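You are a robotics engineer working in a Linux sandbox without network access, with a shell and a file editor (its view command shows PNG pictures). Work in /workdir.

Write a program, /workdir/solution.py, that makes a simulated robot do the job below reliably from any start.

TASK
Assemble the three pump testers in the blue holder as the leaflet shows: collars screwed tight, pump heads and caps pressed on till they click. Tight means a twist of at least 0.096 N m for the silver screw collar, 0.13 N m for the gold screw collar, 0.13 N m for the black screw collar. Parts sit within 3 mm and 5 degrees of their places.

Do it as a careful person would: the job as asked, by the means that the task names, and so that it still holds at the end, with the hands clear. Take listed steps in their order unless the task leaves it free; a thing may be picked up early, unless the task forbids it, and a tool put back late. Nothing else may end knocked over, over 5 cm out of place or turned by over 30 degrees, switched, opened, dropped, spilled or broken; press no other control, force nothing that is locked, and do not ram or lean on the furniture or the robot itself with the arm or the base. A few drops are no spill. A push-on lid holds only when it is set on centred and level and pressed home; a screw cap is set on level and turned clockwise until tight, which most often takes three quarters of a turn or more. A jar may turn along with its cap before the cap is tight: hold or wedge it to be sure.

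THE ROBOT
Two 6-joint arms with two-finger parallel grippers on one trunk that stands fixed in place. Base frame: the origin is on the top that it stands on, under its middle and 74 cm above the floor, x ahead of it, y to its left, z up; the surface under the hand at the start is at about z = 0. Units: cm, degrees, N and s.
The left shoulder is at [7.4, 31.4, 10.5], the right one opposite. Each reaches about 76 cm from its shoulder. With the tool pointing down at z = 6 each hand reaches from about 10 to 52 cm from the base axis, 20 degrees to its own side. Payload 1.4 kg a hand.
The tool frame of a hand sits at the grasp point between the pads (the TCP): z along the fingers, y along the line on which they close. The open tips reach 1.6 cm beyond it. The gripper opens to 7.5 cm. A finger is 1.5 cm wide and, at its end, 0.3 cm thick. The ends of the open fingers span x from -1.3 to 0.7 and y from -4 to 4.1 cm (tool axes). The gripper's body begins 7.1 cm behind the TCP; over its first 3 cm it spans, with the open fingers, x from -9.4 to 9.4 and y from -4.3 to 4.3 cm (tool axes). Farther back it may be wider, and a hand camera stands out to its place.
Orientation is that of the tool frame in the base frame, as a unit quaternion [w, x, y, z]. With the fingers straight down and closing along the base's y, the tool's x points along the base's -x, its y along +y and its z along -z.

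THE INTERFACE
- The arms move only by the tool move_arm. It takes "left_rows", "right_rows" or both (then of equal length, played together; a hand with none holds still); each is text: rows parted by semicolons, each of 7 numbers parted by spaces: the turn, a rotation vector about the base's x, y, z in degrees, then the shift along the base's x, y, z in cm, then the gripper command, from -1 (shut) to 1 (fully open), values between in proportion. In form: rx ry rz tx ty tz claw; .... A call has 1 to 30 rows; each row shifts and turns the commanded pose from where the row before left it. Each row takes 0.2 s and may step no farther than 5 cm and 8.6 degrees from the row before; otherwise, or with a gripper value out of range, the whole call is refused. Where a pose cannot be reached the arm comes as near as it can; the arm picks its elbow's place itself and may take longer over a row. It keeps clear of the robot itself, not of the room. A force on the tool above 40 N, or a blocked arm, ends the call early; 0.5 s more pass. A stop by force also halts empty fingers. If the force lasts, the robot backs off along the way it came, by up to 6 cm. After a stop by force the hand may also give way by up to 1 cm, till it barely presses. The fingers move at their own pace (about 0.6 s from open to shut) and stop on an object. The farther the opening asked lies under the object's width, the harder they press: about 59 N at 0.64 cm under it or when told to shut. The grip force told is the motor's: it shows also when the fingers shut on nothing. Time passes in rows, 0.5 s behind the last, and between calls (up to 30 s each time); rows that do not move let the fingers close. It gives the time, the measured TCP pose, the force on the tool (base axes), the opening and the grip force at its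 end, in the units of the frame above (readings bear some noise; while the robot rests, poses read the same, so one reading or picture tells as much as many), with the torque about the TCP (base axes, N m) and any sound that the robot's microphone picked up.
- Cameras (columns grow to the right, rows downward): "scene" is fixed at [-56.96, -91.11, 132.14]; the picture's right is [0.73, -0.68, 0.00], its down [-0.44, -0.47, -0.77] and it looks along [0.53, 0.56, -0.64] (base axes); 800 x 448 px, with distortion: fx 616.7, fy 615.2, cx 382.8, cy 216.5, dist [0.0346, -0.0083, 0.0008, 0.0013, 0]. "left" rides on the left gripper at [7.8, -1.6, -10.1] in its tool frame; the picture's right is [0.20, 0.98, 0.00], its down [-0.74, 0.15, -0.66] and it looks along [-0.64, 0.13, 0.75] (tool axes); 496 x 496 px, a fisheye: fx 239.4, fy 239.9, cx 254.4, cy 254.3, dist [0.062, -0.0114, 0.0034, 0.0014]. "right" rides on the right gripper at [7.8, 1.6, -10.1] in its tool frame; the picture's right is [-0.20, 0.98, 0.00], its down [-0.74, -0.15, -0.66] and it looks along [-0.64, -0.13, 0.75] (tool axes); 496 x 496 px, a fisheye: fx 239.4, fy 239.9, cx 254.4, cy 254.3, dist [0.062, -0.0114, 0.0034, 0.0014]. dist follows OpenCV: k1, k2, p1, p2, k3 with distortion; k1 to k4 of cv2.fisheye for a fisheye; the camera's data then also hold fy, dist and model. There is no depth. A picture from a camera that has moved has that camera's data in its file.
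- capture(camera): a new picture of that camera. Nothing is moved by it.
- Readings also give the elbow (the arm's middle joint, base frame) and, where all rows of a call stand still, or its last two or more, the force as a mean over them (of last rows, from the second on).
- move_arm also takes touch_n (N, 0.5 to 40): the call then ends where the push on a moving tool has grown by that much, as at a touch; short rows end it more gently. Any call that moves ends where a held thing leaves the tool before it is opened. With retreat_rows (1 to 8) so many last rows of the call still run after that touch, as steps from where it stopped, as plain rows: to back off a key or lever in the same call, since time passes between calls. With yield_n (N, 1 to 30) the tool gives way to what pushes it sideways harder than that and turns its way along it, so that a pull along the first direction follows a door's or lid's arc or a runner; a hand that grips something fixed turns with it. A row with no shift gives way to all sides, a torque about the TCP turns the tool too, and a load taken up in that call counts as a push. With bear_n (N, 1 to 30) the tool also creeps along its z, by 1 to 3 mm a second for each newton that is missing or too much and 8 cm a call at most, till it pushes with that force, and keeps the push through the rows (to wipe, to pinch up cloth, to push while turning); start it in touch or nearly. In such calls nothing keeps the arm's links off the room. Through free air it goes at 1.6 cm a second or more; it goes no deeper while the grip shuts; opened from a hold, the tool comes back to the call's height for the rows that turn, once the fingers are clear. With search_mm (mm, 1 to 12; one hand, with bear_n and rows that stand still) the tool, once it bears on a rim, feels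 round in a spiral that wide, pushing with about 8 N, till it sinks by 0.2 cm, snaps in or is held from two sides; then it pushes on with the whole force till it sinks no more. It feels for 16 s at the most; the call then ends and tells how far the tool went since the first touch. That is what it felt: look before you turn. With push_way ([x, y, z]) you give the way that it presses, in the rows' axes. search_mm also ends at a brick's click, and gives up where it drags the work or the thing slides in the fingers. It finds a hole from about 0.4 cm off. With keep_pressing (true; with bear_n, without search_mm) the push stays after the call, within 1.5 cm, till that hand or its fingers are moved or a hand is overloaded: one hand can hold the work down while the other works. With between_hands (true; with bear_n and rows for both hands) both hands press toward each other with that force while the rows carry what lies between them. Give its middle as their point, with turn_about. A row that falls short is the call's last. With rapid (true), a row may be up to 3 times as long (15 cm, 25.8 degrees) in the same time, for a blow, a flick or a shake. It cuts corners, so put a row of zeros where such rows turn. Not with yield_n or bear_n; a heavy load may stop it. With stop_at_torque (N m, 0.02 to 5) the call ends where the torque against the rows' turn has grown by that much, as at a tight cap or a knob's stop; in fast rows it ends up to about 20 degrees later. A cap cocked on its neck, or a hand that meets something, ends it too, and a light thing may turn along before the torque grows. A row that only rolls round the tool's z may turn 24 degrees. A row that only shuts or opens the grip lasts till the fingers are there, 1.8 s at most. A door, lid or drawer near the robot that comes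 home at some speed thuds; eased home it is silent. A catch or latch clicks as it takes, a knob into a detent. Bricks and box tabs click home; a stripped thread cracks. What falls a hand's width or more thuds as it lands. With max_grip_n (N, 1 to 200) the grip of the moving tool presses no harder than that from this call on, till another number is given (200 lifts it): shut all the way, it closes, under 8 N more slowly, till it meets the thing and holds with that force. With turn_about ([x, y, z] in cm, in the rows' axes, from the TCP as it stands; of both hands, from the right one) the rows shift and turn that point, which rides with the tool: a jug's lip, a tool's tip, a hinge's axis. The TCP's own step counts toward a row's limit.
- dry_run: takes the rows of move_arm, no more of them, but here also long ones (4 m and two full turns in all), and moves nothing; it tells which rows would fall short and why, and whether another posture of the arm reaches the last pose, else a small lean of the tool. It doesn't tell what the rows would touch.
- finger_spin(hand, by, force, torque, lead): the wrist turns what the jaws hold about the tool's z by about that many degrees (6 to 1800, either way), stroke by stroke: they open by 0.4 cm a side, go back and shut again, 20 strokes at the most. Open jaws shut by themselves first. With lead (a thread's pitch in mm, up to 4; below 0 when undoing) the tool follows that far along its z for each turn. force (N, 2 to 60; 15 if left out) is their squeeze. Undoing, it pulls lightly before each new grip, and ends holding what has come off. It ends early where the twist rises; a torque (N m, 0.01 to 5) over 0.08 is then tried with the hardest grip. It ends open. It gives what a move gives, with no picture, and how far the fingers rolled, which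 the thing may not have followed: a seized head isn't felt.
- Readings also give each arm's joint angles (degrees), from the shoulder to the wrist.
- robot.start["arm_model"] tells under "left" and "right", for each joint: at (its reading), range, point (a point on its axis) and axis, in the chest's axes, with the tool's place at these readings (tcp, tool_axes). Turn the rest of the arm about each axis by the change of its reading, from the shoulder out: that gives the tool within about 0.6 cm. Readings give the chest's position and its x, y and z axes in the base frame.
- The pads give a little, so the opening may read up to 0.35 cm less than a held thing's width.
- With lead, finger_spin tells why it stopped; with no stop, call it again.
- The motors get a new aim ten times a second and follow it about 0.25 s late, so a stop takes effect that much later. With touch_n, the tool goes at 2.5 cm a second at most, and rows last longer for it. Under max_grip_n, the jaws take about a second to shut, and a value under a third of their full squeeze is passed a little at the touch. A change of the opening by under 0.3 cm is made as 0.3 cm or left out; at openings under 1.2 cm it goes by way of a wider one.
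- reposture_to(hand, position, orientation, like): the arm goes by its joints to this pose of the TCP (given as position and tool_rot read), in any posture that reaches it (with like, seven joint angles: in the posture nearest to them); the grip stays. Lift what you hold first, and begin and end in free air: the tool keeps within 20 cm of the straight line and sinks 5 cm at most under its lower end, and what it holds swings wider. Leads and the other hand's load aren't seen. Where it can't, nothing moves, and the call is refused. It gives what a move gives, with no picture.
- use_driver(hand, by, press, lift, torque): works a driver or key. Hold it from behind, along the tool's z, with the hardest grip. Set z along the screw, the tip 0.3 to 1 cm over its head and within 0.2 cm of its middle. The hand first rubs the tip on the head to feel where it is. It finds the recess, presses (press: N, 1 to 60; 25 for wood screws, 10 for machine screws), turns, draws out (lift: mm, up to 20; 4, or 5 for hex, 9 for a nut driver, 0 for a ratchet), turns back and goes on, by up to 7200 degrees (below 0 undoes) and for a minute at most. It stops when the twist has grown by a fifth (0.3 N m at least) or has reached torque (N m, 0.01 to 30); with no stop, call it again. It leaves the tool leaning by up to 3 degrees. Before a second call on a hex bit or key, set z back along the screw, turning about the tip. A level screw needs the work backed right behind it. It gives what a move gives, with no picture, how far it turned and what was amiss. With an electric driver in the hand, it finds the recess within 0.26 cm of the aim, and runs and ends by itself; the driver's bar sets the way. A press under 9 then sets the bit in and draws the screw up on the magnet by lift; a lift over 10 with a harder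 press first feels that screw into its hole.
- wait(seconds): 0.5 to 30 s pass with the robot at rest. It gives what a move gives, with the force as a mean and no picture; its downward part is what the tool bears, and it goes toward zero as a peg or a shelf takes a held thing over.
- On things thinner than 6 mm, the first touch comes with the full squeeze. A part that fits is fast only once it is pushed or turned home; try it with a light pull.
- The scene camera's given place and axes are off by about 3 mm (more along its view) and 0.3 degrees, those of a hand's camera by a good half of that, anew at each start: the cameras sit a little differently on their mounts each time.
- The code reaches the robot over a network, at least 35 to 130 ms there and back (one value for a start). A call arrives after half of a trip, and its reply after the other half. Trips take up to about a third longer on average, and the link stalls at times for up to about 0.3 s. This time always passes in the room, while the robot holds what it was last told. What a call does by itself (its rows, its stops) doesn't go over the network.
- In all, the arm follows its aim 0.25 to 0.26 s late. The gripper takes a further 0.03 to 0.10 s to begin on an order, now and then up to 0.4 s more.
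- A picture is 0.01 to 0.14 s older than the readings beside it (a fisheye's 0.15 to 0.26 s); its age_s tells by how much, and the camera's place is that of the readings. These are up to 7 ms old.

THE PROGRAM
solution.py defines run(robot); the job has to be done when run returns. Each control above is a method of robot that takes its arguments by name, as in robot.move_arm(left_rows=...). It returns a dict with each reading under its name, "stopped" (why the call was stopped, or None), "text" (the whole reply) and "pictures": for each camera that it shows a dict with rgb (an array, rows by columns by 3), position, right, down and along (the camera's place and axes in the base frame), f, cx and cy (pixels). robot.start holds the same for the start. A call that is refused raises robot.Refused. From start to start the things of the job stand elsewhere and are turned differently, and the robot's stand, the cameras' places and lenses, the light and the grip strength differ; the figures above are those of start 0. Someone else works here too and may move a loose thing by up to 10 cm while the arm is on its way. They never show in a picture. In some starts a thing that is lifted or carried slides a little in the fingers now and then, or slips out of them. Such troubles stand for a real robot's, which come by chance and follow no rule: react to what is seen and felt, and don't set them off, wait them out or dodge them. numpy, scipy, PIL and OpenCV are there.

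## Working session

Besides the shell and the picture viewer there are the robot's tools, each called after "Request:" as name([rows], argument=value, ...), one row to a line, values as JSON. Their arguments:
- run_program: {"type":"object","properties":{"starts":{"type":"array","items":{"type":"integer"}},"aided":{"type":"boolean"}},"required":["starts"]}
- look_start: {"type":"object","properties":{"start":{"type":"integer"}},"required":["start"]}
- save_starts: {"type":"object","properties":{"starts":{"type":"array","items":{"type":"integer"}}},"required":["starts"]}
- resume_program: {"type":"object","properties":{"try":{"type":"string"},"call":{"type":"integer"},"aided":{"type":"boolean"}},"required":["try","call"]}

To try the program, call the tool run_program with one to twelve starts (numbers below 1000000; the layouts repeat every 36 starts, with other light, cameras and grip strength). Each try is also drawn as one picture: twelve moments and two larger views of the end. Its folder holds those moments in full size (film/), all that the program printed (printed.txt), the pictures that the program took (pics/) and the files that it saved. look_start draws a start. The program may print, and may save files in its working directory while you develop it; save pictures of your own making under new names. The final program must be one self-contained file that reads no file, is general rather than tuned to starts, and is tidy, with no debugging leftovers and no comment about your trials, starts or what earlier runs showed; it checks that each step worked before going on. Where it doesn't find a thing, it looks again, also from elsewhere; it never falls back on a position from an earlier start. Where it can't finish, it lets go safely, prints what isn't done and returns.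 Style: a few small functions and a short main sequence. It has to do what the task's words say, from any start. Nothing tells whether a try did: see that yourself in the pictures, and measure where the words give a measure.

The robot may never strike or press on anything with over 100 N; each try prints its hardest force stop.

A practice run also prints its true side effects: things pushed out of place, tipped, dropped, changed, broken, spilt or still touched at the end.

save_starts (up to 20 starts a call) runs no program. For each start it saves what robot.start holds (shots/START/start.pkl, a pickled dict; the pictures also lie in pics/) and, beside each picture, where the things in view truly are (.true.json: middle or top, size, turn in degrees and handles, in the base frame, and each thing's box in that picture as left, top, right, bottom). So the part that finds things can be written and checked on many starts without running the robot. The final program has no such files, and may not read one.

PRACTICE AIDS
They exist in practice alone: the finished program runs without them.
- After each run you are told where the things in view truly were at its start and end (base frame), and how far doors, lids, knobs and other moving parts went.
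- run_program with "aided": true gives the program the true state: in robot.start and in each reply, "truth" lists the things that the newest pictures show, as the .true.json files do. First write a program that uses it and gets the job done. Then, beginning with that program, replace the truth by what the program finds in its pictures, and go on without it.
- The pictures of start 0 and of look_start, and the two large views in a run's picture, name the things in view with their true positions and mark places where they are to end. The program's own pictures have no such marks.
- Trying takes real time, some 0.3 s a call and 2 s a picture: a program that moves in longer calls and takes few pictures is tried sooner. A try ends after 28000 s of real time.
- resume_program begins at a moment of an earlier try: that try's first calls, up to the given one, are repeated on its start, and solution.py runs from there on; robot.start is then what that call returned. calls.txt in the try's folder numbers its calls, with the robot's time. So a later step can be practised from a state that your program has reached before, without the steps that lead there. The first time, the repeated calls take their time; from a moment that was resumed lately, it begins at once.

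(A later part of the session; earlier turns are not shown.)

```bash
cd /workdir && ls && wc -l src/*.py && cat src/a_base.py src/b_arm.py
```

```text
__pycache__
a.txt
aid.py
b.txt
build.sh
cal1.py
cell0.pkl
cell19.pkl
cell33.pkl
cell6.pkl
cell8.pkl
cell8r.pkl
cells
core.py
crop.py
db.py
dev.py
dev_solution.py
dv.py
ed.py
edges.pkl
fake.py
geo.py
hold.py
j1.py
j2.py
j3.py
j4.py
j5.py
k1.py
k2.py
k3.py
k4.py
k5.py
k6.py
k7.py
k8.py
k9.py
kin.py
m1.py
m2.py
m3.py
m4.py
mem.txt
mkviews.py
mont.py
n1.py
n2.py
n3.py
n4.py
n5.py
n6.py
o1.txt
o2.txt
ov.py
p1.py
p1_030_start62.pkl
p1_031_start52.pkl
p2.py
p3.py
p3_030_start62.pkl
p3_031_start52.pkl
p4.py
p5.py
p6.py
pa1.py
pa2.py
pa3.py
pa4.py
pics
plotl.py
poses.pkl
poses2.pkl
q1.py
q2.py
q3.py
q4.py
q5.py
r1.py
r1a.pkl
r1b.pkl
r2.py
r3.py
r4.py
runs
s1.pkl
s1.py
s2.py
s3.pkl
s3.py
s4.pkl
s4.py
s5.py
s6.py
s7.py
shots
shotsdb.py
solution.py
src
src_old1
src_old2
src_old3
src_old4
src_old5
src_old6
src_old7
src_old8
src_old9
start0
t1.py
t2.py
t3.py
t4.py
t5.py
t6.py
t7.py
t8.py
t9.py
tr.py
truth.py
u1.py
u10.py
u11.py
u12.py
u13.py
u2.py
u3.py
u4.py
u5.py
u6.py
u7.py
u8.py
u9.py
v
views.pkl
w1.py
w10.pkl
w10.py
w11.py
w12.py
w13.py
w14.py
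w15.py
w2.py
w3.py
w4.py
w5.py
w6.py
w7.py
w8.py
w9.py
xp.py
z1.py
z10.py
z2.py
z3.py
z4.py
z5.pkl
z5.py
z6.py
z7.py
z8.py
z9.py
  332 src/a_base.py
  326 src/b_arm.py
  333 src/c_cell.py
  186 src/d_parts.py
  224 src/e_sight.py
  192 src/f_plan.py
  342 src/g_skills.py
  126 src/h_main.py
 2061 total
"""Assemble the three pump testers in the blue holder, step by step as the leaflet shows.

Both arms first calibrate themselves by looking at the holder. The loose parts are found with
the hand cameras, looked at again just before each grasp, and checked after each step.
Units: cm, radians, N. Joint angles follow the right arm's sign convention for both arms.
"""
import re
from dataclasses import dataclass, field
from itertools import combinations, islice, product

import cv2
import numpy as np
from scipy.ndimage import maximum_filter
from scipy.optimize import linear_sum_assignment
from scipy.sparse.csgraph import dijkstra
from scipy.spatial.transform import Rotation

DEG = np.pi / 180
UP = np.array([0.0, 0.0, 1.0])
RANDOM = np.random.default_rng(0)


class Trouble(Exception):
    """A step did not work out."""


class Hopeless(Exception):
    """There is no use in trying again."""


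# ---------------------------------------------------------------- geometry

def turn(axis, angle):
    """Rotation matrices about the coordinate axis 0, 1 or 2."""
    angle = np.asarray(angle, float)
    i, j = (axis + 1) % 3, (axis + 2) % 3
    R = np.zeros(angle.shape + (3, 3))
    R[..., axis, axis] = 1
    R[..., i, i] = R[..., j, j] = np.cos(angle)
    R[..., j, i], R[..., i, j] = np.sin(angle), -np.sin(angle)
    return R


def exp(vector):
    return Rotation.from_rotvec(vector).as_matrix()


def log(R):
    return Rotation.from_matrix(R).as_rotvec()


def norm(v):
    return np.linalg.norm(v, axis=-1)


def unit(v):
    return v / np.maximum(norm(v), 1e-12)[..., None]


def vec(*values):
    return np.array(values, float)


def sideways(shift):
    """A shift as a motion (shift, turn)."""
    return np.r_[shift, 0, 0, 0]


def grid(*axes):
    return np.array(list(product(*axes)), float)


def solve(residual, x, sigma, centre=None, robust=None, rounds=4):
    """Gauss-Newton with a Gaussian prior and Cauchy weights; gives x and its information."""
    centre = x if centre is None else centre
    for _ in range(rounds):
        r = residual(x)
        J = np.array([(residual(x + step) - r) * 1e3 for step in np.diag(sigma) * 1e-3]).T
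        weight = 1 / (1 + (r / robust) ** 2) if robust else np.ones(len(r))
        H = (J.T * weight) @ J + np.eye(len(x))
        x = x - sigma * np.linalg.solve(H, J.T @ (weight * r) + (x - centre) / sigma)
    return x, H / np.outer(sigma, sigma)


# ---------------------------------------------------------------- kinematics

SIDE = {"left": 1, "right": -1}
DOWN = np.diag([-1.0, 1.0, -1.0])
LOWEST = vec(-140, -80, 12, -85, 22, -118) * DEG
HIGHEST = vec(140, 110, 168, 88, 158, 118) * DEG
UPPER_ARM, FOREARM, WRIST, TOOL = 26.4, vec(24.5, 0, 6), 7.4, vec(4.4, 0, 16.626)


def links(shoulder, q):
    """Origins and axes of the six links; the last are those of the tool."""
    q1, q2, q3, q4, q5, q6 = np.moveaxis(q, -1, 0)
    R1 = turn(2, q1)
    R2, R3, R4 = (R1 @ turn(1, a) for a in (q2, q2 + q3 - np.pi / 2, q2 + q3 + q4 - np.pi))
    R5 = R4 @ turn(0, np.pi / 2 - q5)
    R6 = R5 @ DOWN @ turn(2, q6)
    steps = [np.broadcast_to(shoulder, R1.shape[:-1]), R1 @ vec(2, 0, 0),
             R2 @ UP * UPPER_ARM, R3 @ FOREARM, -R4 @ UP * WRIST, R6 @ TOOL]
    return np.cumsum(steps, axis=0), [R1, R2, R3, R4, R5, R6]


def forward(shoulder, q):
    P, R = links(shoulder, q)
    return P[5], R[5]


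def inverse(shoulder, p, R):
    """Joint angles for tool poses; NaN where the arm is too short."""
    w = p - R @ TOOL - shoulder
    q1 = np.arctan2(w[..., 1], w[..., 0])
    local = turn(2, -q1) @ R
    pitch = np.arctan2(-local[..., 0, 2], -local[..., 2, 2])
    q5 = np.arccos(np.clip(local[..., 1, 2], -1, 1))
    rest = DOWN @ turn(0, q5 - np.pi / 2) @ turn(1, -pitch) @ local
    out = np.hypot(w[..., 0], w[..., 1]) - 2 + WRIST * np.sin(pitch)
    up = w[..., 2] + WRIST * np.cos(pitch)
    a, b = UPPER_ARM, norm(FOREARM)
    with np.errstate(invalid="ignore"):
        bend = np.arccos((out ** 2 + up ** 2 - a * a - b * b) / (2 * a * b))
    q2 = np.arctan2(out, up) - np.arctan2(b * np.sin(bend), a + b * np.cos(bend))
    q3 = bend + np.arctan2(FOREARM[2], FOREARM[0])
    q6 = np.arctan2(rest[..., 1, 0], rest[..., 0, 0])
    return np.stack([q1, q2, q3, pitch + np.pi - q2 - q3, q5, q6], -1)


def jacobian(q, point=np.zeros(3)):
    """How a point of the tool shifts, and how the tool turns, with each joint."""
    P, R = links(np.zeros(3), q)
    axes = np.array([R[0][..., 2], *[R[1][..., 1]] * 3, -R[3][..., 0], R[5][..., 2]])
    shifts = np.cross(axes, P[5] + R[5] @ point - P[[0, 1, 2, 3, 4, 4]])
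    return np.moveaxis(np.concatenate([shifts, axes], -1), 0, -1)


def gravity(q):
    """Rough torques of the arm's weight on its four middle joints (N m)."""
    P, R = links(np.zeros(3), q)
    masses = [(1.5, (P[1] + P[2]) / 2), (1.0, (P[2] + P[3]) / 2), (0.8, P[4] + R[3] @ vec(3, 0, 1)),
              (0.55, P[4] + R[5] @ vec(0.5, 0, 7))]
    axes = [R[0][..., 1]] * 3 + [-R[3][..., 0]]
    moments = [sum(0.098 * m * (at - P[j + 1]) for m, at in masses[j:]) for j in range(4)]
    return np.stack([(np.cross(UP, moment) * axis).sum(-1) for moment, axis in zip(moments, axes)], -1)


def attitude(yaw, tilt, roll=0.0):
    """Tool axes tilted from straight down toward `yaw`; the fingers close level but for the roll."""
    return turn(2, yaw) @ turn(0, roll) @ turn(1, -np.asarray(tilt)) @ DOWN


# ---------------------------------------------------------------- collision model

FINGER = np.array([(x, y, z, r) for z, y, r, xs in (
    (1.35, 0.15, 0.27, (-0.35, 0.4)), (0.5, 0.25, 0.45, (-0.9, 0.3)), (-0.6, 0.3, 0.5, (-1.7, -0.7, 0.3)),
    (-2, 0.6, 0.8, (-2.5, -1.3, 0)), (-3.7, 0.9, 1.15, (-3.6, -1.9, -0.2)),
    (-5.7, 1.2, 1.6, (-5.4, -3, -0.5)), (-6.9, 1.2, 1.4, (-8,))) for x in xs])
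PALM = np.array([(x, y, -8.4, 2.2) for x in (-7.4, -4.4, -1.2) for y in (-2.6, 0, 2.6)]
                + [(-4.4, 0, z, 3.2) for z in (-12, -15.5)])
BOOM = np.array([(1.5, -0.7, -12.6, 1.2), (5, -1.2, -12.5, 1.2), (8.4, -1.6, -10.8, 1.7), (10.3, -1.6, -12.3, 2.1)])
COLUMN = 4.4  # radius of an arm's foot
LIMBS = {1: [(0, 0, z, 4.6) for z in (9, 15, 21, 26.4)], 2: [(x, 0, 6, 4.2) for x in (4, 10, 16, 21)],
         3: [(0, 0, 0, 4.5), (3.5, 0, -2.5, 3.5), (4.5, 0, -7.4, 3.5), (7.3, 0, -7.4, 3.6)]}


def hand_balls(side, opening):
    finger = FINGER + vec(0, opening / 2, 0, 0)
    return np.vstack([BOOM * vec(1, side, 1, 1), finger, finger * vec(1, -1, 1, 1), PALM])


def arm_balls(shoulder, q, hand):
    """Centres (n, balls, 3) and radii of the balls that cover the limbs and then the hand."""
    P, R = links(shoulder, q)
    sets = [(k, np.array(balls)) for k, balls in LIMBS.items()] + [(5, hand)]
    centres = [P[k][:, None] + balls[:, :3] @ R[k].transpose(0, 2, 1) for k, balls in sets]
    return np.concatenate(centres, 1), np.concatenate([balls[:, 3] for _, balls in sets])


@dataclass
class Solid:
    """A box whose upright edges are rounded by `radius`; with no width it is a cylinder."""
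    centre: np.ndarray
    half: np.ndarray
    radius: float = 0.0
    R: np.ndarray = field(default_factory=lambda: np.eye(3))

    def distance(self, points):
        d = np.abs((points - self.centre) @ self.R) - self.half
        flat = np.hypot(np.maximum(d[..., 0], 0), np.maximum(d[..., 1], 0)) - self.radius
        return np.hypot(np.maximum(flat, 0), np.maximum(d[..., 2], 0))

    def moved(self, p, R):
        return Solid(p + R @ self.centre, self.half, self.radius, R @ self.R)


def box(low, high):
    return Solid(np.add(low, high) / 2, np.subtract(high, low) / 2)


def post(x, y, radius, top, foot=0.0):
    return Solid(vec(x, y, (foot + top) / 2), vec(0, 0, (top - foot) / 2), radius)


def clearance(shoulder, q, hand, solids):
    """How far the arm stays from the solids, the table and itself, at each posture."""
    centres, radii = arm_balls(shoulder, q, hand)
    limbs = sum(map(len, LIMBS.values()))
    free = ((centres[..., 2] - radii) * np.where(radii < 0.5, 5, 1.4)).min(1)
    column = post(*shoulder[:2], COLUMN, 14)
    free = np.minimum(free, (column.distance(centres[:, limbs:]) - radii[limbs:]).min(1))
    between = norm(centres[:, limbs + 2:, None][:, ::2] - centres[:, None, :8])
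    free = np.minimum(free, 1 + 2 * (between - radii[limbs + 2::2, None] - radii[:8]).min((1, 2)))
    low, high = centres.min((0, 1)) - 8, centres.max((0, 1)) + 8
    for solid in solids:
        if norm(solid.centre - np.clip(solid.centre, low, high)) < norm(solid.half) + solid.radius:
            free = np.minimum(free, (solid.distance(centres) - radii).min(1))
    return free


# The controller keeps a hand clear of both arms. Roughly, it sees the hand as these balls, and
# the arms as rows of (link, solid, skin); the last row counts for the other arm only.
GUARDED_FINGER = np.array([(-0.4, -1.7, 0.45, 1.7), (0.55, -0.45, 1.2, 0.85), (-2.5, 0.65, 0.05, 0.25),
                           (-3.6, 0.6, -1.15, 0.35), (-4.75, 0.05, -2.8, 0.95)])
GUARDED_PALM = np.array([(-7.75, 2.55, -6.55, 2.55), (-4.2, 2.1, -6.35, 2.75), (0.05, 3.35, -5.65, 1.45),
                         (-0.25, 1.85, -3.05, 1.9), (-0.7, 3.15, -7.85, 1.7), (-4.6, 0.3, -14.1, 3.3)])
GUARDED_BOOM = np.array([(8.8, -2.2, -9.55, 1.4), (11.05, -2.25, -13.85, 1.4), (8, -0.35, -10.7, 0.55)])
KEEP_OUT = ((0, Solid(vec(-0.1, 0, -8.15), vec(0.45, 7.35, 3.1), 3.4), 0), (1, Solid(vec(0.9, 0, -0.5), vec(0, 0, 0.2)), 5.25),
            (1, Solid(vec(2.6, 0, -0.1), vec(1.15, 0, 0.75), 1.5), 1.05), (2, Solid(vec(0.35, 0, 13.3), vec(0.5, 1.4, 13)), 1.9),
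            (2, Solid(vec(0.2, 0, 26.2), vec(0, 2.1, 0)), 3.6), (3, Solid(vec(11.8, 0, 6), vec(12, 1, 0)), 3.1))
PARKED = vec(55, -42, 120, 55, 90, 0) * DEG


def parked(side):
    return PARKED * vec(side, 1, 1, 1, 1, 1)


def allowed_room(side, motors, opening):
    """About how far a hand stays from where the controller stops it, at its own arm or at the other, parked one."""
    half = np.vstack([GUARDED_FINGER + vec(0, opening / 2, 0, 0), GUARDED_PALM])
    hand = np.vstack([half, half * vec(1, -1, 1, 1), GUARDED_BOOM * vec(1, side, 1, 1)])
    p, R = forward(np.zeros(3), motors)
    centres, room = p[:, None] + hand[:, :3] @ R.transpose(0, 2, 1), []
    for points, posture, rows in (centres, motors, KEEP_OUT[:-1]), (centres + vec(0, 60 * side, 0), parked(-side)[None], KEEP_OUT):
        P, R = links(np.zeros(3), posture)
        local = [points] + [(points - P[k][:, None]) @ R[k] for k in range(3)]
        room += [(solid.distance(local[link]) - hand[:, 3]).min(1) - skin for link, solid, skin in rows]
    return np.min(room, 0)


ROBOT_SOLIDS = [post(0, 0, 5.3, 11), Solid(vec(-7.5, 0, 33), vec(0, 0, 25), 4, turn(1, -0.32)),
                box((2.4, 20, 0), (9.6, 40, 0.5)), box((2.4, -40, 0), (9.6, -20, 0.5))]


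# ---------------------------------------------------------------- cameras

class View:
    """A hand camera's picture with its fisheye lens and the pose (R, t) from which it was taken."""

    def __init__(self, picture):
        self.rgb = np.asarray(picture["rgb"], np.float32)
        self.R = np.array([picture[key] for key in ("right", "down", "along")]).T
        self.t = np.array(picture["position"], float)
        self.focal, self.middle = vec(picture["f"], picture["fy"]), vec(picture["cx"], picture["cy"])
        self.bend, self.field, self.wood = [*picture["dist"][3::-1], 1], None, None

    def lens(self, X):
        """Pixels of points in the camera's own frame."""
        r = np.hypot(X[..., 0], X[..., 1]) + 1e-9
        angle = np.arctan2(r, X[..., 2])
        return X[..., :2] * (angle * np.polyval(self.bend, angle * angle) / r)[..., None] * self.focal + self.middle

    def project(self, points):
        return self.lens((points - self.t) @ self.R)

    def rays(self, pixels):
        """Directions of pixels in the camera's own frame."""
        flat = (pixels - self.middle) / self.focal
        angle = bent = norm(flat)
        for _ in range(10):
            angle = bent / np.polyval(self.bend, angle * angle)
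        return np.concatenate([unit(flat) * np.sin(angle)[..., None], np.cos(angle)[..., None]], -1)


def sample(image, pixels):
    """Values of an image at pixels of any shape; zero outside."""
    flat = pixels.reshape(-1, 2).astype(np.float32)
    padded = np.resize(flat, (len(flat) // 1024 + 1, 1024, 2))
    values = cv2.remap(image, padded, None, cv2.INTER_LINEAR)
    return values.reshape(-1, *image.shape[2:])[:len(flat)].reshape(*pixels.shape[:-1], *image.shape[2:])


def blueness(rgb):
    return (rgb[..., 2] - rgb[..., 0]) / (rgb[..., 2] + rgb[..., 0] + 12)


def outline(corners, counts, inward=1):
    """Edge marks round a flat polygon: rows of (point, direction along, direction to the inside)."""
    corners = np.array(corners, float)
    normal = unit(np.cross(corners[1] - corners[0], corners[2] - corners[1]))
    marks = []
    for a, b, n in zip(corners, np.roll(corners, -1, 0), counts):
        along = unit(b - a)
        marks += [(a + (b - a) * (i + 1) / (n + 1), along, inward * np.cross(normal, along)) for i in range(n)]
    return np.array(marks)


def rectangle(x0, x1, y0, y1, z):
    return [(x0, y0, z), (x1, y0, z), (x1, y1, z), (x0, y1, z)]


def edge_normals(view, marks):
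    """Pixels of edge marks (in the camera's frame) and the image normals that point inside."""
    at = view.lens(marks[:, 0])
    along, inside = (view.lens(marks[:, 0] + 0.01 * marks[:, i]) - at for i in (1, 2))
    normal = unit(along[:, ::-1] * vec(-1, 1))
    return at, normal * np.where((normal * inside).sum(1) < 0, -1, 1)[:, None]


def profiles(image, at, normal, reach):
< truncated lines 494-544 >
...   """Takes a reply's readings; the tool's pose refines the coarsely rounded joint angles."""
        self.reply, self.width = reply, reply[self.name + "_width"]
        self.clicked |= bool(re.search("snap|click", str(reply.get("heard"))))
        self.force = np.array(reply[self.name + "_contact_force"])
        self.moment = np.array(reply[self.name + "_moment"])
        q = np.delete(reply[self.name + "_joint angles"], 2) * DEG
        if self.side > 0:
            q = q * vec(-1, 1, 1, 1, -1, -1) + vec(0, 0, 0, 0, np.pi, 0)
        J = jacobian(q)[:3]
        miss = reply[self.name + "_position"] - forward(self.nominal, q)[0]
        self.motors = q + J.T @ np.linalg.solve(J @ J.T + 400 * np.eye(3), miss)

    @property
    def shoulder(self):
        return self.nominal + self.calibration[22:]

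    @staticmethod
    def error(q, calibration):
        sag = gravity(q) * calibration[12:16]
        return calibration[:6] + (q - (LOWEST + HIGHEST) / 2) * calibration[6:12] + sag @ np.eye(6)[1:5]

    @property
    def is_parked(self):
        return np.abs(self.joints() - parked(self.side)).max() < 8 * DEG

    def joints(self):
        return self.motors + self.error(self.motors, self.calibration)

    def pose(self):
        return forward(self.shoulder, self.joints())

    def to_motors(self, q):
        return q - self.error(q - self.error(q, self.calibration), self.calibration)

    def camera_mount(self, calibration=None):
        calibration = self.calibration if calibration is None else calibration
        return self.mount[0] + calibration[19:22], self.mount[1] @ exp(calibration[16:19])

    def camera(self, motors, calibration):
        p, R = forward(self.nominal + calibration[22:], motors + self.error(motors, calibration))
        t, M = self.camera_mount(calibration)
        return R @ M, p + R @ t

    def look(self):
        self.read(self.robot.wait(seconds=0.5))
        view = View(self.robot.capture(camera=self.name)["pictures"][self.name])
        view.arm, view.motors, view.width, view.edges = self, self.motors, self.width, []
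        view.R, view.t = self.camera(self.motors, self.calibration)
        return view

    def hold(self, part):
        """Notes how a part sits in the fingers now; `held` is a copy of it in the tool's frame."""
        p, R = self.pose()
        self.part, self.held, self.held_width = part, part.placed(-p @ R, R.T), self.width

    def bringing(self, goal, height=0.0):
        """The tool's pose that brings the held part to a height above a goal."""
        R = goal.R @ self.held.R.T
        return goal.p - R @ self.held.p + height * UP, R

    @property
    def tip(self):
        return self.held.p if self.part else GRIP

    @property
    def span(self):
        return max(self.opening, self.width)

    def clearance(self, q, solids):
        """How far postures keep the arm, with what it holds, from the solids and from the controller's limits."""
        hand = np.vstack([hand_balls(self.side, self.span)] + ([self.held.balls()] if self.part else []))
        return np.minimum(clearance(self.shoulder, q, hand, solids), 1.3 * allowed_room(self.side, self.to_motors(q), self.span))

    def slack(self, q):
        """How far postures stay from the joints' ends and from the stretched elbow (radians)."""
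        motors = self.to_motors(q)
        slack = np.minimum(motors - LOWEST, HIGHEST - motors).min(-1)
        return np.nan_to_num(np.minimum(slack, motors[..., 2] - 32 * DEG), nan=-1) - 1.5 * DEG

    def strength(self, q, opening):
        """How hard postures can press down before their aims lie where the controller does not follow them."""
        motors, bearing, able, strength = self.to_motors(q), self.bearing(q, 1), True, np.zeros(len(q))
        for force in PRESSES:
            aims = motors + self.bias + force * bearing
            able &= norm(forward(self.nominal, aims)[0] - forward(self.nominal, motors)[0]) < 10.8
            able &= (np.minimum(aims - LOWEST, HIGHEST - aims).min(-1) > -2 * DEG) & (allowed_room(self.side, aims, opening) > 0)
            strength[able] = force
        return strength

    def send(self, aims, **options):
        """Plays motor aims as rows; tells whether the arm was stopped."""
        stopped = any(self.call(aims[i:i + 30], options) for i in range(0, len(aims), 30))
        if part := self.part:
            part.go(self.held.placed(*self.pose()))
            if self.width < self.held_width - 0.4:
                self.part = None
                raise part.lost("slipped out of the fingers", fell=True)
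        return stopped

    def rows(self, aims, opening):
        """The steps from the present aim through more aims, and the argument that tells them to the robot."""
        p, R = forward(self.nominal, np.vstack([self.aim, aims]))
        steps = np.c_[log(R[1:] @ R[:-1].transpose(0, 2, 1)) / DEG, np.diff(p, axis=0)]
        claw = np.clip(2 * opening / FULL_OPENING - 1, -1, 1)
        return steps, {self.name + "_rows": ";".join(" ".join(f"{v:.4f}" for v in (*step, claw)) for step in steps)}

    def barred(self, aims, opening):
        """The numbers of the aims at which a dry run has the arm meet the robot itself."""
        tight = np.argsort(allowed_room(self.side, aims, opening))[:16]
        tried = np.unique(np.r_[tight, np.linspace(0, len(aims) - 1, 14).astype(int)]) if len(aims) > 30 else np.arange(len(aims))
        try:
            text = self.robot.dry_run(**self.rows(aims[tried], opening)[1])["text"]
        except self.robot.Refused:
            return []
        short = re.search(r"short: row ([\d, ]+)[^(]*\([^)]*would meet", text)
        return [tried[int(k) - 1] for k in re.findall(r"\d+", short[1])] if short else []

    def call(self, aims, options):
        """Makes one call of rows, and keeps track of where it leaves the motors' aim."""
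        path, (steps, rows) = np.vstack([self.aim, aims]), self.rows(aims, self.opening)
        try:
            self.read(self.robot.move_arm(**rows, **options))
        except self.robot.Refused as refusal:
            raise Trouble(f"a move was refused: {refusal}") from refusal
        self.aim = self.motors + self.bias if self.reply["stopped"] else path[-1]
        if short := re.search(r"out of reach.*row (\d+):.*by ([\d.]+) cm and ([\d.]+) deg", self.reply["text"]):
            k, shift, angle = int(short[1]), float(short[2]), float(short[3])
            lack = (shift + 0.2 * angle) / (norm(steps[k - 1, 3:]) + 0.2 * norm(steps[k - 1, :3]) + 1e-9)
            self.aim = path[k] + min(lack, 1) * (path[k - 1] - path[k])
        stopped = bool(short or self.reply["stopped"])
        self.adrift |= stopped or allowed_room(self.side, path, self.span).min() < 0.4
        return stopped

    def play(self, aims, pace=3.5, rest=1):
        """Runs through motor aims in rows no longer than `pace` cm, then rests."""
        path = np.vstack([self.aim, aims])
        p, R = forward(self.shoulder, path)
        turns = norm(log(R[1:] @ R[:-1].transpose(0, 2, 1))) / DEG
        effort = np.maximum(norm(np.diff(p, axis=0)) / pace, turns / min(7.5, 3 * pace))
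        along = np.r_[0, np.cumsum(effort + 1e-9)]
        marks = np.linspace(0, along[-1], int(np.ceil(along[-1])) + 1)[1:]
        rows = np.array([np.interp(marks, along, joint) for joint in path.T]).T
        return self.send(np.vstack([rows] + [path[-1]] * rest))

    def swing(self, q):
        """Goes to motor angles by a straight line in the joints."""
        return self.play(np.linspace(self.aim, q, 40)[1:])

    def bearing(self, q, force):
        """How far the aims have to lie off for the tip to press down."""
        return -force / 100 * jacobian(q, self.tip)[..., 2, :] / STIFFNESS

    def aims_to(self, p, R, pace, force):
        """Motor aims along a straight line to a true pose, where the tip presses down with a force."""
        q = self.to_motors(inverse(self.shoulder, p, R))
        if np.isfinite(q).all():
            (p0, p1), (R0, R1) = forward(self.nominal, np.array([self.aim, q + self.bias + self.bearing(q, force)]))
            rows = int(max(norm(p1 - p0) / pace, norm(log(R1 @ R0.T)) / (2 * DEG))) + 1
            s = np.linspace(0, 1, rows + 1)[1:, None]
            q = inverse(self.nominal, p0 + s * (p1 - p0), exp(s * log(R1 @ R0.T)) @ R0)
        if np.isnan(q).any():
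            raise Trouble("a straight move leaves the arm's reach")
        return np.clip(q, LOWEST, HIGHEST)

    def tremble(self, aims, fade):
        """Plays aims with a tremor on them, which frees the joints from their friction."""
        J, tremors = jacobian(aims[-1], self.tip), SIGNS * friction(aims[-1])
        tremor = tremors[np.argmin(norm(tremors @ J.T * vec(1, 1, 1, 6, 6, 6)))]
        tremor *= min(1, 1.3 * DEG / norm(J[3:] @ tremor))
        swing = np.r_[[2.0] * len(aims), fade]
        swing[1::2] *= -1
        for share in (1, 0.5, 0.2):
            path = np.clip(np.vstack([aims] + [aims[-1]] * len(fade)) + share * swing[:, None] * tremor, LOWEST, HIGHEST)
            if allowed_room(self.side, path, self.span).min() > 1.2 or not self.barred(path, self.opening):
                break
        return self.send(path)

    def line(self, p, R, pace=0.9, force=0.0, fade=FADE):
        return self.tremble(self.aims_to(p, R, pace, force), fade)

    def push(self, p, R, force):
        return self.send(self.aims_to(p, R, 0.9, force))

    def orbit(self, axis, p, R, start, end, force=0.0):
        """Takes the tool, from a pose turned by `start`, round an upright axis through a point."""
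        T = turn(2, np.linspace(start, end, int(abs(end - start) / (3 * DEG)) + 3))
        q = self.to_motors(inverse(self.shoulder, axis + T @ (p - axis), T @ R))
        lead = np.tanh(np.gradient(q, axis=0) / abs(end - start) * len(q) * 60) * friction(q[-1])
        aims = q + self.bias + lead + self.bearing(q, force)
        return self.play(np.clip(aims, LOWEST, HIGHEST), 2.5, 0)

    def regain(self):
        """Stops and the controller's limits leave the motors' aim unknown; at rest in free air, the joints show it."""
        if self.adrift:
            self.tremble(self.aim[None], FADE)
            self.aim, self.bias, self.doubt, self.adrift = self.motors, np.zeros(6), 1.0, False

    def lift(self, height):
        """Goes straight up, as far as the arm reaches."""
        p, R = self.pose()
        places = p + np.linspace(0, height, 9)[:, None] * UP
        places = places[self.slack(inverse(self.shoulder, places, R)) > -DEG]
        if len(places):
            self.line(places[-1], R, fade=[0])
        self.regain()

    def miss(self, p, R):
        """The shift of the tip and the turn that are lacking to a pose of the tool."""
        p0, R0 = self.pose()
        return np.r_[p + R @ self.tip - p0 - R0 @ self.tip, log(R @ R0.T)]

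    def settle(self, p, R, within=0.07, tries=4):
        """In free air, brings the tip onto its place, and learns by how much the joints rest off their aims."""
        for _ in range(tries):
            if self.line(p, R):
                break
            miss = self.miss(p, R)
            bias = self.bias + self.doubt * np.clip(np.linalg.solve(jacobian(self.joints(), self.tip), miss), -DEG, DEG)
            self.bias, self.doubt = np.clip(bias, -DEG, DEG), 0.5
            self.aim = self.aim + self.bias - bias  # more than that means that the aim is not where it was thought
            if norm(miss * vec(1, 1, 0.4, 4, 4, 4)) < within:
                break
        self.adrift |= norm(self.miss(p, R)[:3]) > 0.5

    def grip(self, opening, force=None):
        """Sets the opening; shutting is done with a limit on the force."""
        self.opening, self.part = opening, None if opening else self.part
        self.send([self.aim] * (4 if force else 2), **({"max_grip_n": force} if force else {}))

    def waypoints(self, ends):
        """Postures above two postures and, at random, above the way between them."""
        share = np.r_[[0, 1] * 3, RANDOM.uniform(0, 1, 400)][:, None]
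        p, R = forward(self.shoulder, ends[0] + share * (ends[1] - ends[0]))
        p[:6, 2] += (3, 3, 6, 6, 10, 10)
        p[6:] += np.c_[RANDOM.normal(0, 7, (400, 2)), RANDOM.uniform(0, 1, 400) * np.maximum(32 - p[6:, 2], 3)]
        R[6:] = turn(2, RANDOM.normal(0, 0.4, 400)) @ R[6:]
        q = inverse(self.shoulder, p, R)
        q = q[np.isfinite(q).all(1)]
        return np.clip(q, LOWEST + 8 * DEG, HIGHEST - 8 * DEG)

    def route(self, goal, solids, margin):
        """Motor aims along a free way to a posture, from a lazily checked road map; or None."""
        ends = np.array([self.joints(), goal])
        at_ends = self.clearance(ends, solids)

        def free(q):
            need = [np.maximum(room - 0.3 + 0.25 * norm((q - end) * LEVERS), min(room - 0.05, 0)) for end, room in zip(ends, at_ends)]
            return (upright(q) > lowest) & (self.clearance(q, solids) >= np.minimum(np.minimum(*need), margin))

        def upright(q):
            full = self.part and self.part.kind == "bottle"
            return forward(self.shoulder, q)[1][:, 2] @ self.held.R[:, 2] if full else np.ones(len(q))

        def leg(i, j):
            if (i, j) not in legs:
                steps = np.linspace(nodes[i], nodes[j], int(length[i, j] / 1.2) + 3)[1:]
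                legs[i, j] = np.clip(self.to_motors(steps) + self.bias, LOWEST, HIGHEST) if free(steps[:-1]).all() else None
            return legs[i, j]

        lowest = upright(ends).min() - 0.1
        nodes = self.waypoints(ends)
        nodes = np.vstack([ends, nodes[free(nodes)][:80]])
        length, legs, dry_runs = norm((nodes[:, None] - nodes) * LEVERS), {}, 0
        for _ in range(300):
            before = dijkstra(length + 4 * (length > 0), indices=1, return_predecessors=True)[1]
            if before[0] < 0 or dry_runs > 12:
                break
            way = [(0, before[0])]
            while (i := way[-1][1]) != 1:
                way.append((i, before[i]))
            if not (blocked := next((pair for pair in way if leg(*pair) is None), None)):
                aims, dry_runs = np.vstack([legs[pair] for pair in way]), dry_runs + 1
                if not (barred := self.barred(aims, self.opening)):
                    return aims
                blocked = [pair for pair in way for _ in legs[pair]][barred[0]]
            length[blocked] = length[blocked[::-1]] = 0
        return None

    def travel(self, p, R, solids):
        self.regain()
        for margin in (2.2, 1.3, 0.7):
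            aims = self.route(inverse(self.shoulder, p, R), solids, margin)
            if aims is not None:
                self.doubt = 1.0
                if self.play(aims, 3.5 if margin > 2 else 2) and (self.reply["stopped"] or norm(self.miss(p, R)[:3]) > 1.5):
                    raise Trouble(f"the {self.name} arm was stopped on its way")
                return
        raise Trouble(f"no free way for the {self.name} arm")
```

```bash
cd /workdir && sed -n 318,332p src/a_base.py; sed -n 1,40p src/b_arm.py; cat src/d_parts.py
```

```text
def profiles(image, at, normal, reach):
    """Image values along the normals, in quarter pixels from -reach - 2 to reach + 2."""
    steps = np.arange(-reach - 2, reach + 2.01, 0.25)
    line = at[:, None] + steps[:, None] * normal[:, None]
    return np.mean([sample(image, line + k * (normal[:, ::-1] * vec(-1, 1))[:, None]) for k in (-0.8, 0, 0.8)], 0)


def steepest(strength, reach):
    """Place (pixels along the normal) and height of the peak of each row of edge strengths."""
    k = np.clip(strength.argmax(1), 1, strength.shape[1] - 2)
    a, b, c = (strength[np.arange(len(k)), k + i] for i in (-1, 0, 1))
    offset = (k + np.clip(0.5 * (a - c) / (a - 2 * b + c - 1e-6), -1, 1)) / 4 - reach
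    return offset, np.where(np.abs(offset) < reach - 0.3, b, 0)


# ---------------------------------------------------------------- one arm

# A calibration holds the joints' zero and scale errors, their sag per N m, the turn and the
# shift of the camera on its mount, and the shift of the shoulder.
CALIBRATION_MEAN = np.r_[np.zeros(12), vec(0.05, 0.2, 0.2, 0.6) * DEG, np.zeros(9)]
CALIBRATION_SIGMA = np.r_[[2.5 * DEG] * 6, 0.002, 0.008, [0.004] * 3, 0.002, vec(0.05, 0.15, 0.3, 0.4) * DEG,
                          [0.2 * DEG] * 3, [0.16] * 3, 0.8, 0.4, 0.5]
FULL_OPENING = 7.5
GRIP = vec(0, 0, 0.9)  # the point between the fingertips that holds a part
STIFFNESS = vec(80, 80, 80, 10, 10, 10)  # N m per radian
LEVERS = vec(36, 34, 30, 20, 20, 13)  # about how many cm the hand moves per radian
SIGNS = grid([1], *[(1, -1)] * 5)
PRESSES = range(6, 43, 3)
FADE = (2.4, 2.05, 1.7, 1.4, 1.15, 0.9, 0.7, 0)  # how a tremor dies away, in units of the friction


def friction(q):
    """How far friction can keep each joint from its aim."""
    return (vec(0.28, 0.3, 0.3, 0.65, 0.54, 0.43) + 0.065 * np.r_[0, np.abs(gravity(q)[:2]), 0, 0, 0]) * DEG


class Arm:
    """Moves one arm through true tool poses, which its calibration links to the motors' angles."""

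    def __init__(self, robot, name):
        self.robot, self.name, self.side = robot, name, SIDE[name]
        self.nominal, self.calibration = vec(6, 30 * self.side, 10.5), CALIBRATION_MEAN.copy()
        self.opening, self.part, self.held, self.held_width = FULL_OPENING, None, None, 0.0
        self.bias, self.doubt, self.clicked, self.adrift = np.zeros(6), 1.0, False, False
        self.read(robot.start)
        self.aim = self.motors.copy()
        p, R = forward(self.nominal, self.motors)
        lens = View(robot.start["pictures"][name])
        self.mount = R.T @ (lens.t - p), R.T @ lens.R

    def read(self, reply):
        """Takes a reply's readings; the tool's pose refines the coarsely rounded joint angles."""
        self.reply, self.width = reply, reply[self.name + "_width"]


# ---------------------------------------------------------------- the parts

KINDS = ("bottle", "pump", "collar", "head", "cap")
NECK_HEIGHT, FLANGE = 1.5, 0.15


def circle(radius, z):
    """Points round a level circle, with its directions there."""
    R = turn(2, np.linspace(0, 2 * np.pi, int(8 * radius) + 8, endpoint=False))
    return np.stack([radius * R[..., 0] + z * UP, R[..., 1]], 1)


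@dataclass(frozen=True)
class Grasp:
    """Where on a part's axis the fingers close and on what width; a twist makes them close along that axis."""
    height: float
    width: float
    twist: float = 0.0
    roll: float = 0.0


@dataclass(eq=False)
class Part:
    """A part with its pose: z runs up its axis from its seat, x points to its label or nozzle."""
    kind: str
    tester: Tester
    p: np.ndarray = None
    R: np.ndarray = None
    sureness: float = 0.0  # how sure it is which way the labels or the open end face
    missed: tuple = ()  # the places at which it has gone missing, the latest first
    fell: bool = False
    engaged: bool = False  # it is on its thread or half pressed on, and must not be lifted
    turned: float = 0.0  # how far it has been screwed on
    done: bool = False

    def __str__(self):
        return f"{self.tester.bottle} {self.kind}"

    def sections(self):
        """Rows (radius, bottom, top) up the axis; a bottle's first is square."""
        t = self.tester
        return {"bottle": [(t.width / 2, 0, t.height - NECK_HEIGHT), (t.neck / 2, t.height - NECK_HEIGHT, t.height)],
                "pump": [(0.15, 2.7 - t.pump_length, -2), (0.5, -2, 0), (t.neck / 2 - 0.05, 0, FLANGE),
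                         (0.57, FLANGE, 1.5), (0.25, 1.5, 2.7)],
                "collar": [(t.collar / 2 + 0.15, 0, 0.5), (t.collar / 2, 0.5, 1.8)],
                "head": [(t.head / 2, 0, 1.6)],
                "cap": [(t.collar / 2 + 0.22, 0, 5)]}[self.kind]

    def rings(self):
        """Rows (radius, height) of the circles that show on it besides its sections' rims."""
        t, r = self.tester, self.sections()[0][0]
        return {"bottle": [(t.neck / 2 - 0.33, t.height)], "collar": [(0.66, 1.8)],
                "cap": [(r, 0.95), (r - 0.27, 5)]}.get(self.kind, [])

    @property
    def middle(self):
        return self.p + self.R[:, 2] * (self.sections()[0][1] + self.sections()[-1][2]) / 2

    @property
    def on_table(self):
        return self.middle[2] < (self.tester.height / 2 + 0.3 if self.kind == "bottle" else 3)

    def covers(self, points, margin):
        """Which points (in its own frame) lie within it, or less than a margin outside."""
        inside = np.zeros(points.shape[:-1], bool)
        for k, (r, foot, top) in enumerate(self.sections()):
            out = np.abs(points[..., :2]).max(-1) if (self.kind, k) == ("bottle", 0) else norm(points[..., :2])
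            inside |= (out < r + margin) & (points[..., 2] > foot - margin) & (points[..., 2] < top + margin)
        return inside

    def marks(self, eye):
        """Points on the edges that it shows to an eye, and the directions of these edges."""
        eye = (eye - self.p) @ self.R
        rows = [circle(r, z) for r, z in self.rings()]
        for k, (r, foot, top) in enumerate(self.sections()):
            heights = np.linspace(foot, top, int(2 * (top - foot)) + 3)[1:-1]
            if (self.kind, k) == ("bottle", 0):
                rows += [outline(rectangle(-r, r, -r, r, z), [6] * 4)[:, :2] for z in (foot, top)]
                sides = grid((0.05 - r, r - 0.05), (0.05 - r, r - 0.05))
            else:
                rows += [circle(r, foot), circle(r, top)]
                a = np.arctan2(eye[1], eye[0]) + vec(-1, 1) * np.arccos(min(r / norm(eye[:2]), 1))
                sides = r * np.c_[np.cos(a), np.sin(a)]
            rows.append([((*side, z), UP) for side in sides for z in heights])
        points, ways = np.vstack(rows).transpose(1, 0, 2)
        rays = points + np.geomspace(0.1, 9, 14)[:, None, None] * unit(eye - points)
        shown = ~self.covers(rays, -0.02).any(0)
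        return points[shown] @ self.R.T + self.p, ways[shown] @ self.R.T

    def patches(self, eye):
        """Its paints, each with points that show this paint to an eye."""
        t, r = self.tester, self.sections()[0][0]
        rings = {"bottle": [(t.bottle, 0.6 * r, 1), (t.bottle, 0.4 * r, t.height - 1.2)],
                 "pump": [(t.colour, 0.3, 0.8), ("silver", 0.3, -1)],
                 "collar": [(t.colour, 0.65 * r, 0.6), (t.colour, 0.8 * r, 1.6)],
                 "head": [(t.colour, 0.45 * r, 0.6), (t.colour, 0.45 * r, 1.4)],
                 "cap": [(t.colour, r, 0.45), ("silver", 0.6 * r, 2.7)]}[self.kind]
        for paint, radius, z in rings:
            ring = circle(radius, 0)[:, 0] @ self.R.T
            facing = ring[np.argsort(ring @ (self.p - eye))[:7]] if radius == r else ring
            yield paint, self.p + self.R[:, 2] * z + facing

    def stances(self, upset):
        """The ways in which it may rest on the table: as it was laid out, or after a fall."""
        lying = list(turn(2, np.arange(0, 360, 20) * DEG) @ turn(1, np.pi / 2))
        standing = list(turn(2, np.arange(0, 90, 15) * DEG)) if self.kind == "bottle" else [np.eye(3)]
        if not upset:
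            return lying if self.kind == "cap" else standing
        return lying + {"bottle": standing, "pump": []}.get(self.kind, standing + [turn(0, np.pi)])

    def resting(self, spot, R):
        """A copy that rests with its middle over a spot on the table."""
        sections = np.array(self.sections())
        foot, top = sections[0, 1], sections[-1, 2]
        height = (top - foot) / 2 if abs(R[2, 2]) > 0.5 else sections[:, 0].max()
        return Part(self.kind, self.tester, vec(*spot[:2], height) - R[:, 2] * (foot + top) / 2, R)

    def go(self, other):
        self.p, self.R = other.p, other.R

    def lost(self, why, fell=False):
        """Forgets its pose; gives the trouble to raise."""
        self.missed, self.fell, self.p = (self.middle, *self.missed), fell, None
        self.sureness, self.engaged, self.turned, self.done = 0.0, False, 0.0, False
        return Trouble(f"the {self} {why}")

    def placed(self, p, R):
        """A copy, taken from one frame into another."""
        return Part(self.kind, self.tester, p + R @ self.p, R @ self.R)

    def moved(self, motion):
        """A copy, shifted and turned about its middle."""
        R = exp(motion[3:])
        return Part(self.kind, self.tester, self.middle + motion[:3] + R @ (self.p - self.middle), R @ self.R)

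    def solids(self):
        solids = [post(0, 0, r, top, foot) for r, foot, top in self.sections()]
        if self.kind == "bottle":
            solids[0] = Solid(solids[0].centre, solids[0].half + solids[0].radius * vec(1, 1, 0))
        return [solid.moved(self.p, self.R) for solid in solids]

    def balls(self):
        """Balls (x, y, z, radius) that cover it."""
        wide = 1.3 if self.kind == "bottle" else 1
        return np.array([(*self.p + self.R[:, 2] * z, r * wide) for r, foot, top in self.sections()
                         for z in np.linspace(foot + 0.6 * r, top - 0.3 * r, int((top - foot) / 1.2) + 1)])

    def grasps(self):
        """The ways in which fingers can hold it; the first serves for seating it."""
        t, wide, rolls = self.tester, 2 * self.sections()[0][0], (-13 * DEG, 13 * DEG)
        return {"bottle": [Grasp(t.height - 3.2, wide), Grasp(t.height - 0.8, t.neck)], "pump": [Grasp(1.35, 1.14)],
                "collar": [Grasp(1.55, t.collar)] + [Grasp(1.7, t.collar, roll=roll) for roll in rolls],
                "head": [Grasp(1.1, wide)] + [Grasp(1.45, wide, roll=roll) for roll in rolls],
                "cap": [Grasp(3.6, wide), Grasp(2, wide), Grasp(2.5, 5, twist=np.pi / 2)]}[self.kind]

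    def seated(self, cell):
        """A copy at its place in the finished tester."""
        t = self.tester
        mouth = POCKET_FLOOR + t.height
        z = {"bottle": POCKET_FLOOR, "pump": mouth, "collar": mouth - 1.3, "head": mouth + 1.8, "cap": mouth - 0.9}[self.kind]
        p, R = cell.frame()
        return Part(self.kind, t, p + R @ vec(0, t.pocket_y, z), R)

    def gates(self):
        """Rows (height above its seat, free drop below, play) of the edges on which it may catch on its way down."""
        return {"bottle": [(HOLDER_TOP - POCKET_FLOOR, 1.6, 0.22)], "pump": [(self.tester.pump_length - 2.7, 2, 0.5), (2, 2, 0.25)],
                "collar": [(2.7, 1.1, 0.45), (1.4, 0.8, 0.26)], "head": [(0.8, 0.7, 0.26)],
                "cap": [(4.3, 1.2, 0.45), (1.4, 1.2, 0.26)]}[self.kind]

    def ledge(self):
        """How far aside of its seat it is sure to land on what stands there, and at what height above the seat."""
        return {"bottle": (0.7, HOLDER_TOP - POCKET_FLOOR), "collar": (self.tester.collar / 2 - 0.05, 3.93),
                "head": (0.6, 0.8), "cap": (self.tester.collar / 2 - 0.1, 4.3)}[self.kind]

    @property
    def rise(self):
        """How far above this place it is clear of what holds it."""
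        seated = {"bottle": 5, "pump": self.tester.pump_length - 1.2, "collar": 5.3, "head": 2.4, "cap": 5.8}[self.kind]
        return 4 if self.on_table and self.kind != "bottle" else seated

    def racked(self, cell):
        """A copy of a pump at its place in the rack."""
        p, R = cell.frame()
        return Part(self.kind, self.tester, p + R @ vec(RACK_X, self.tester.rack_y, RACK_TOP), R)
```

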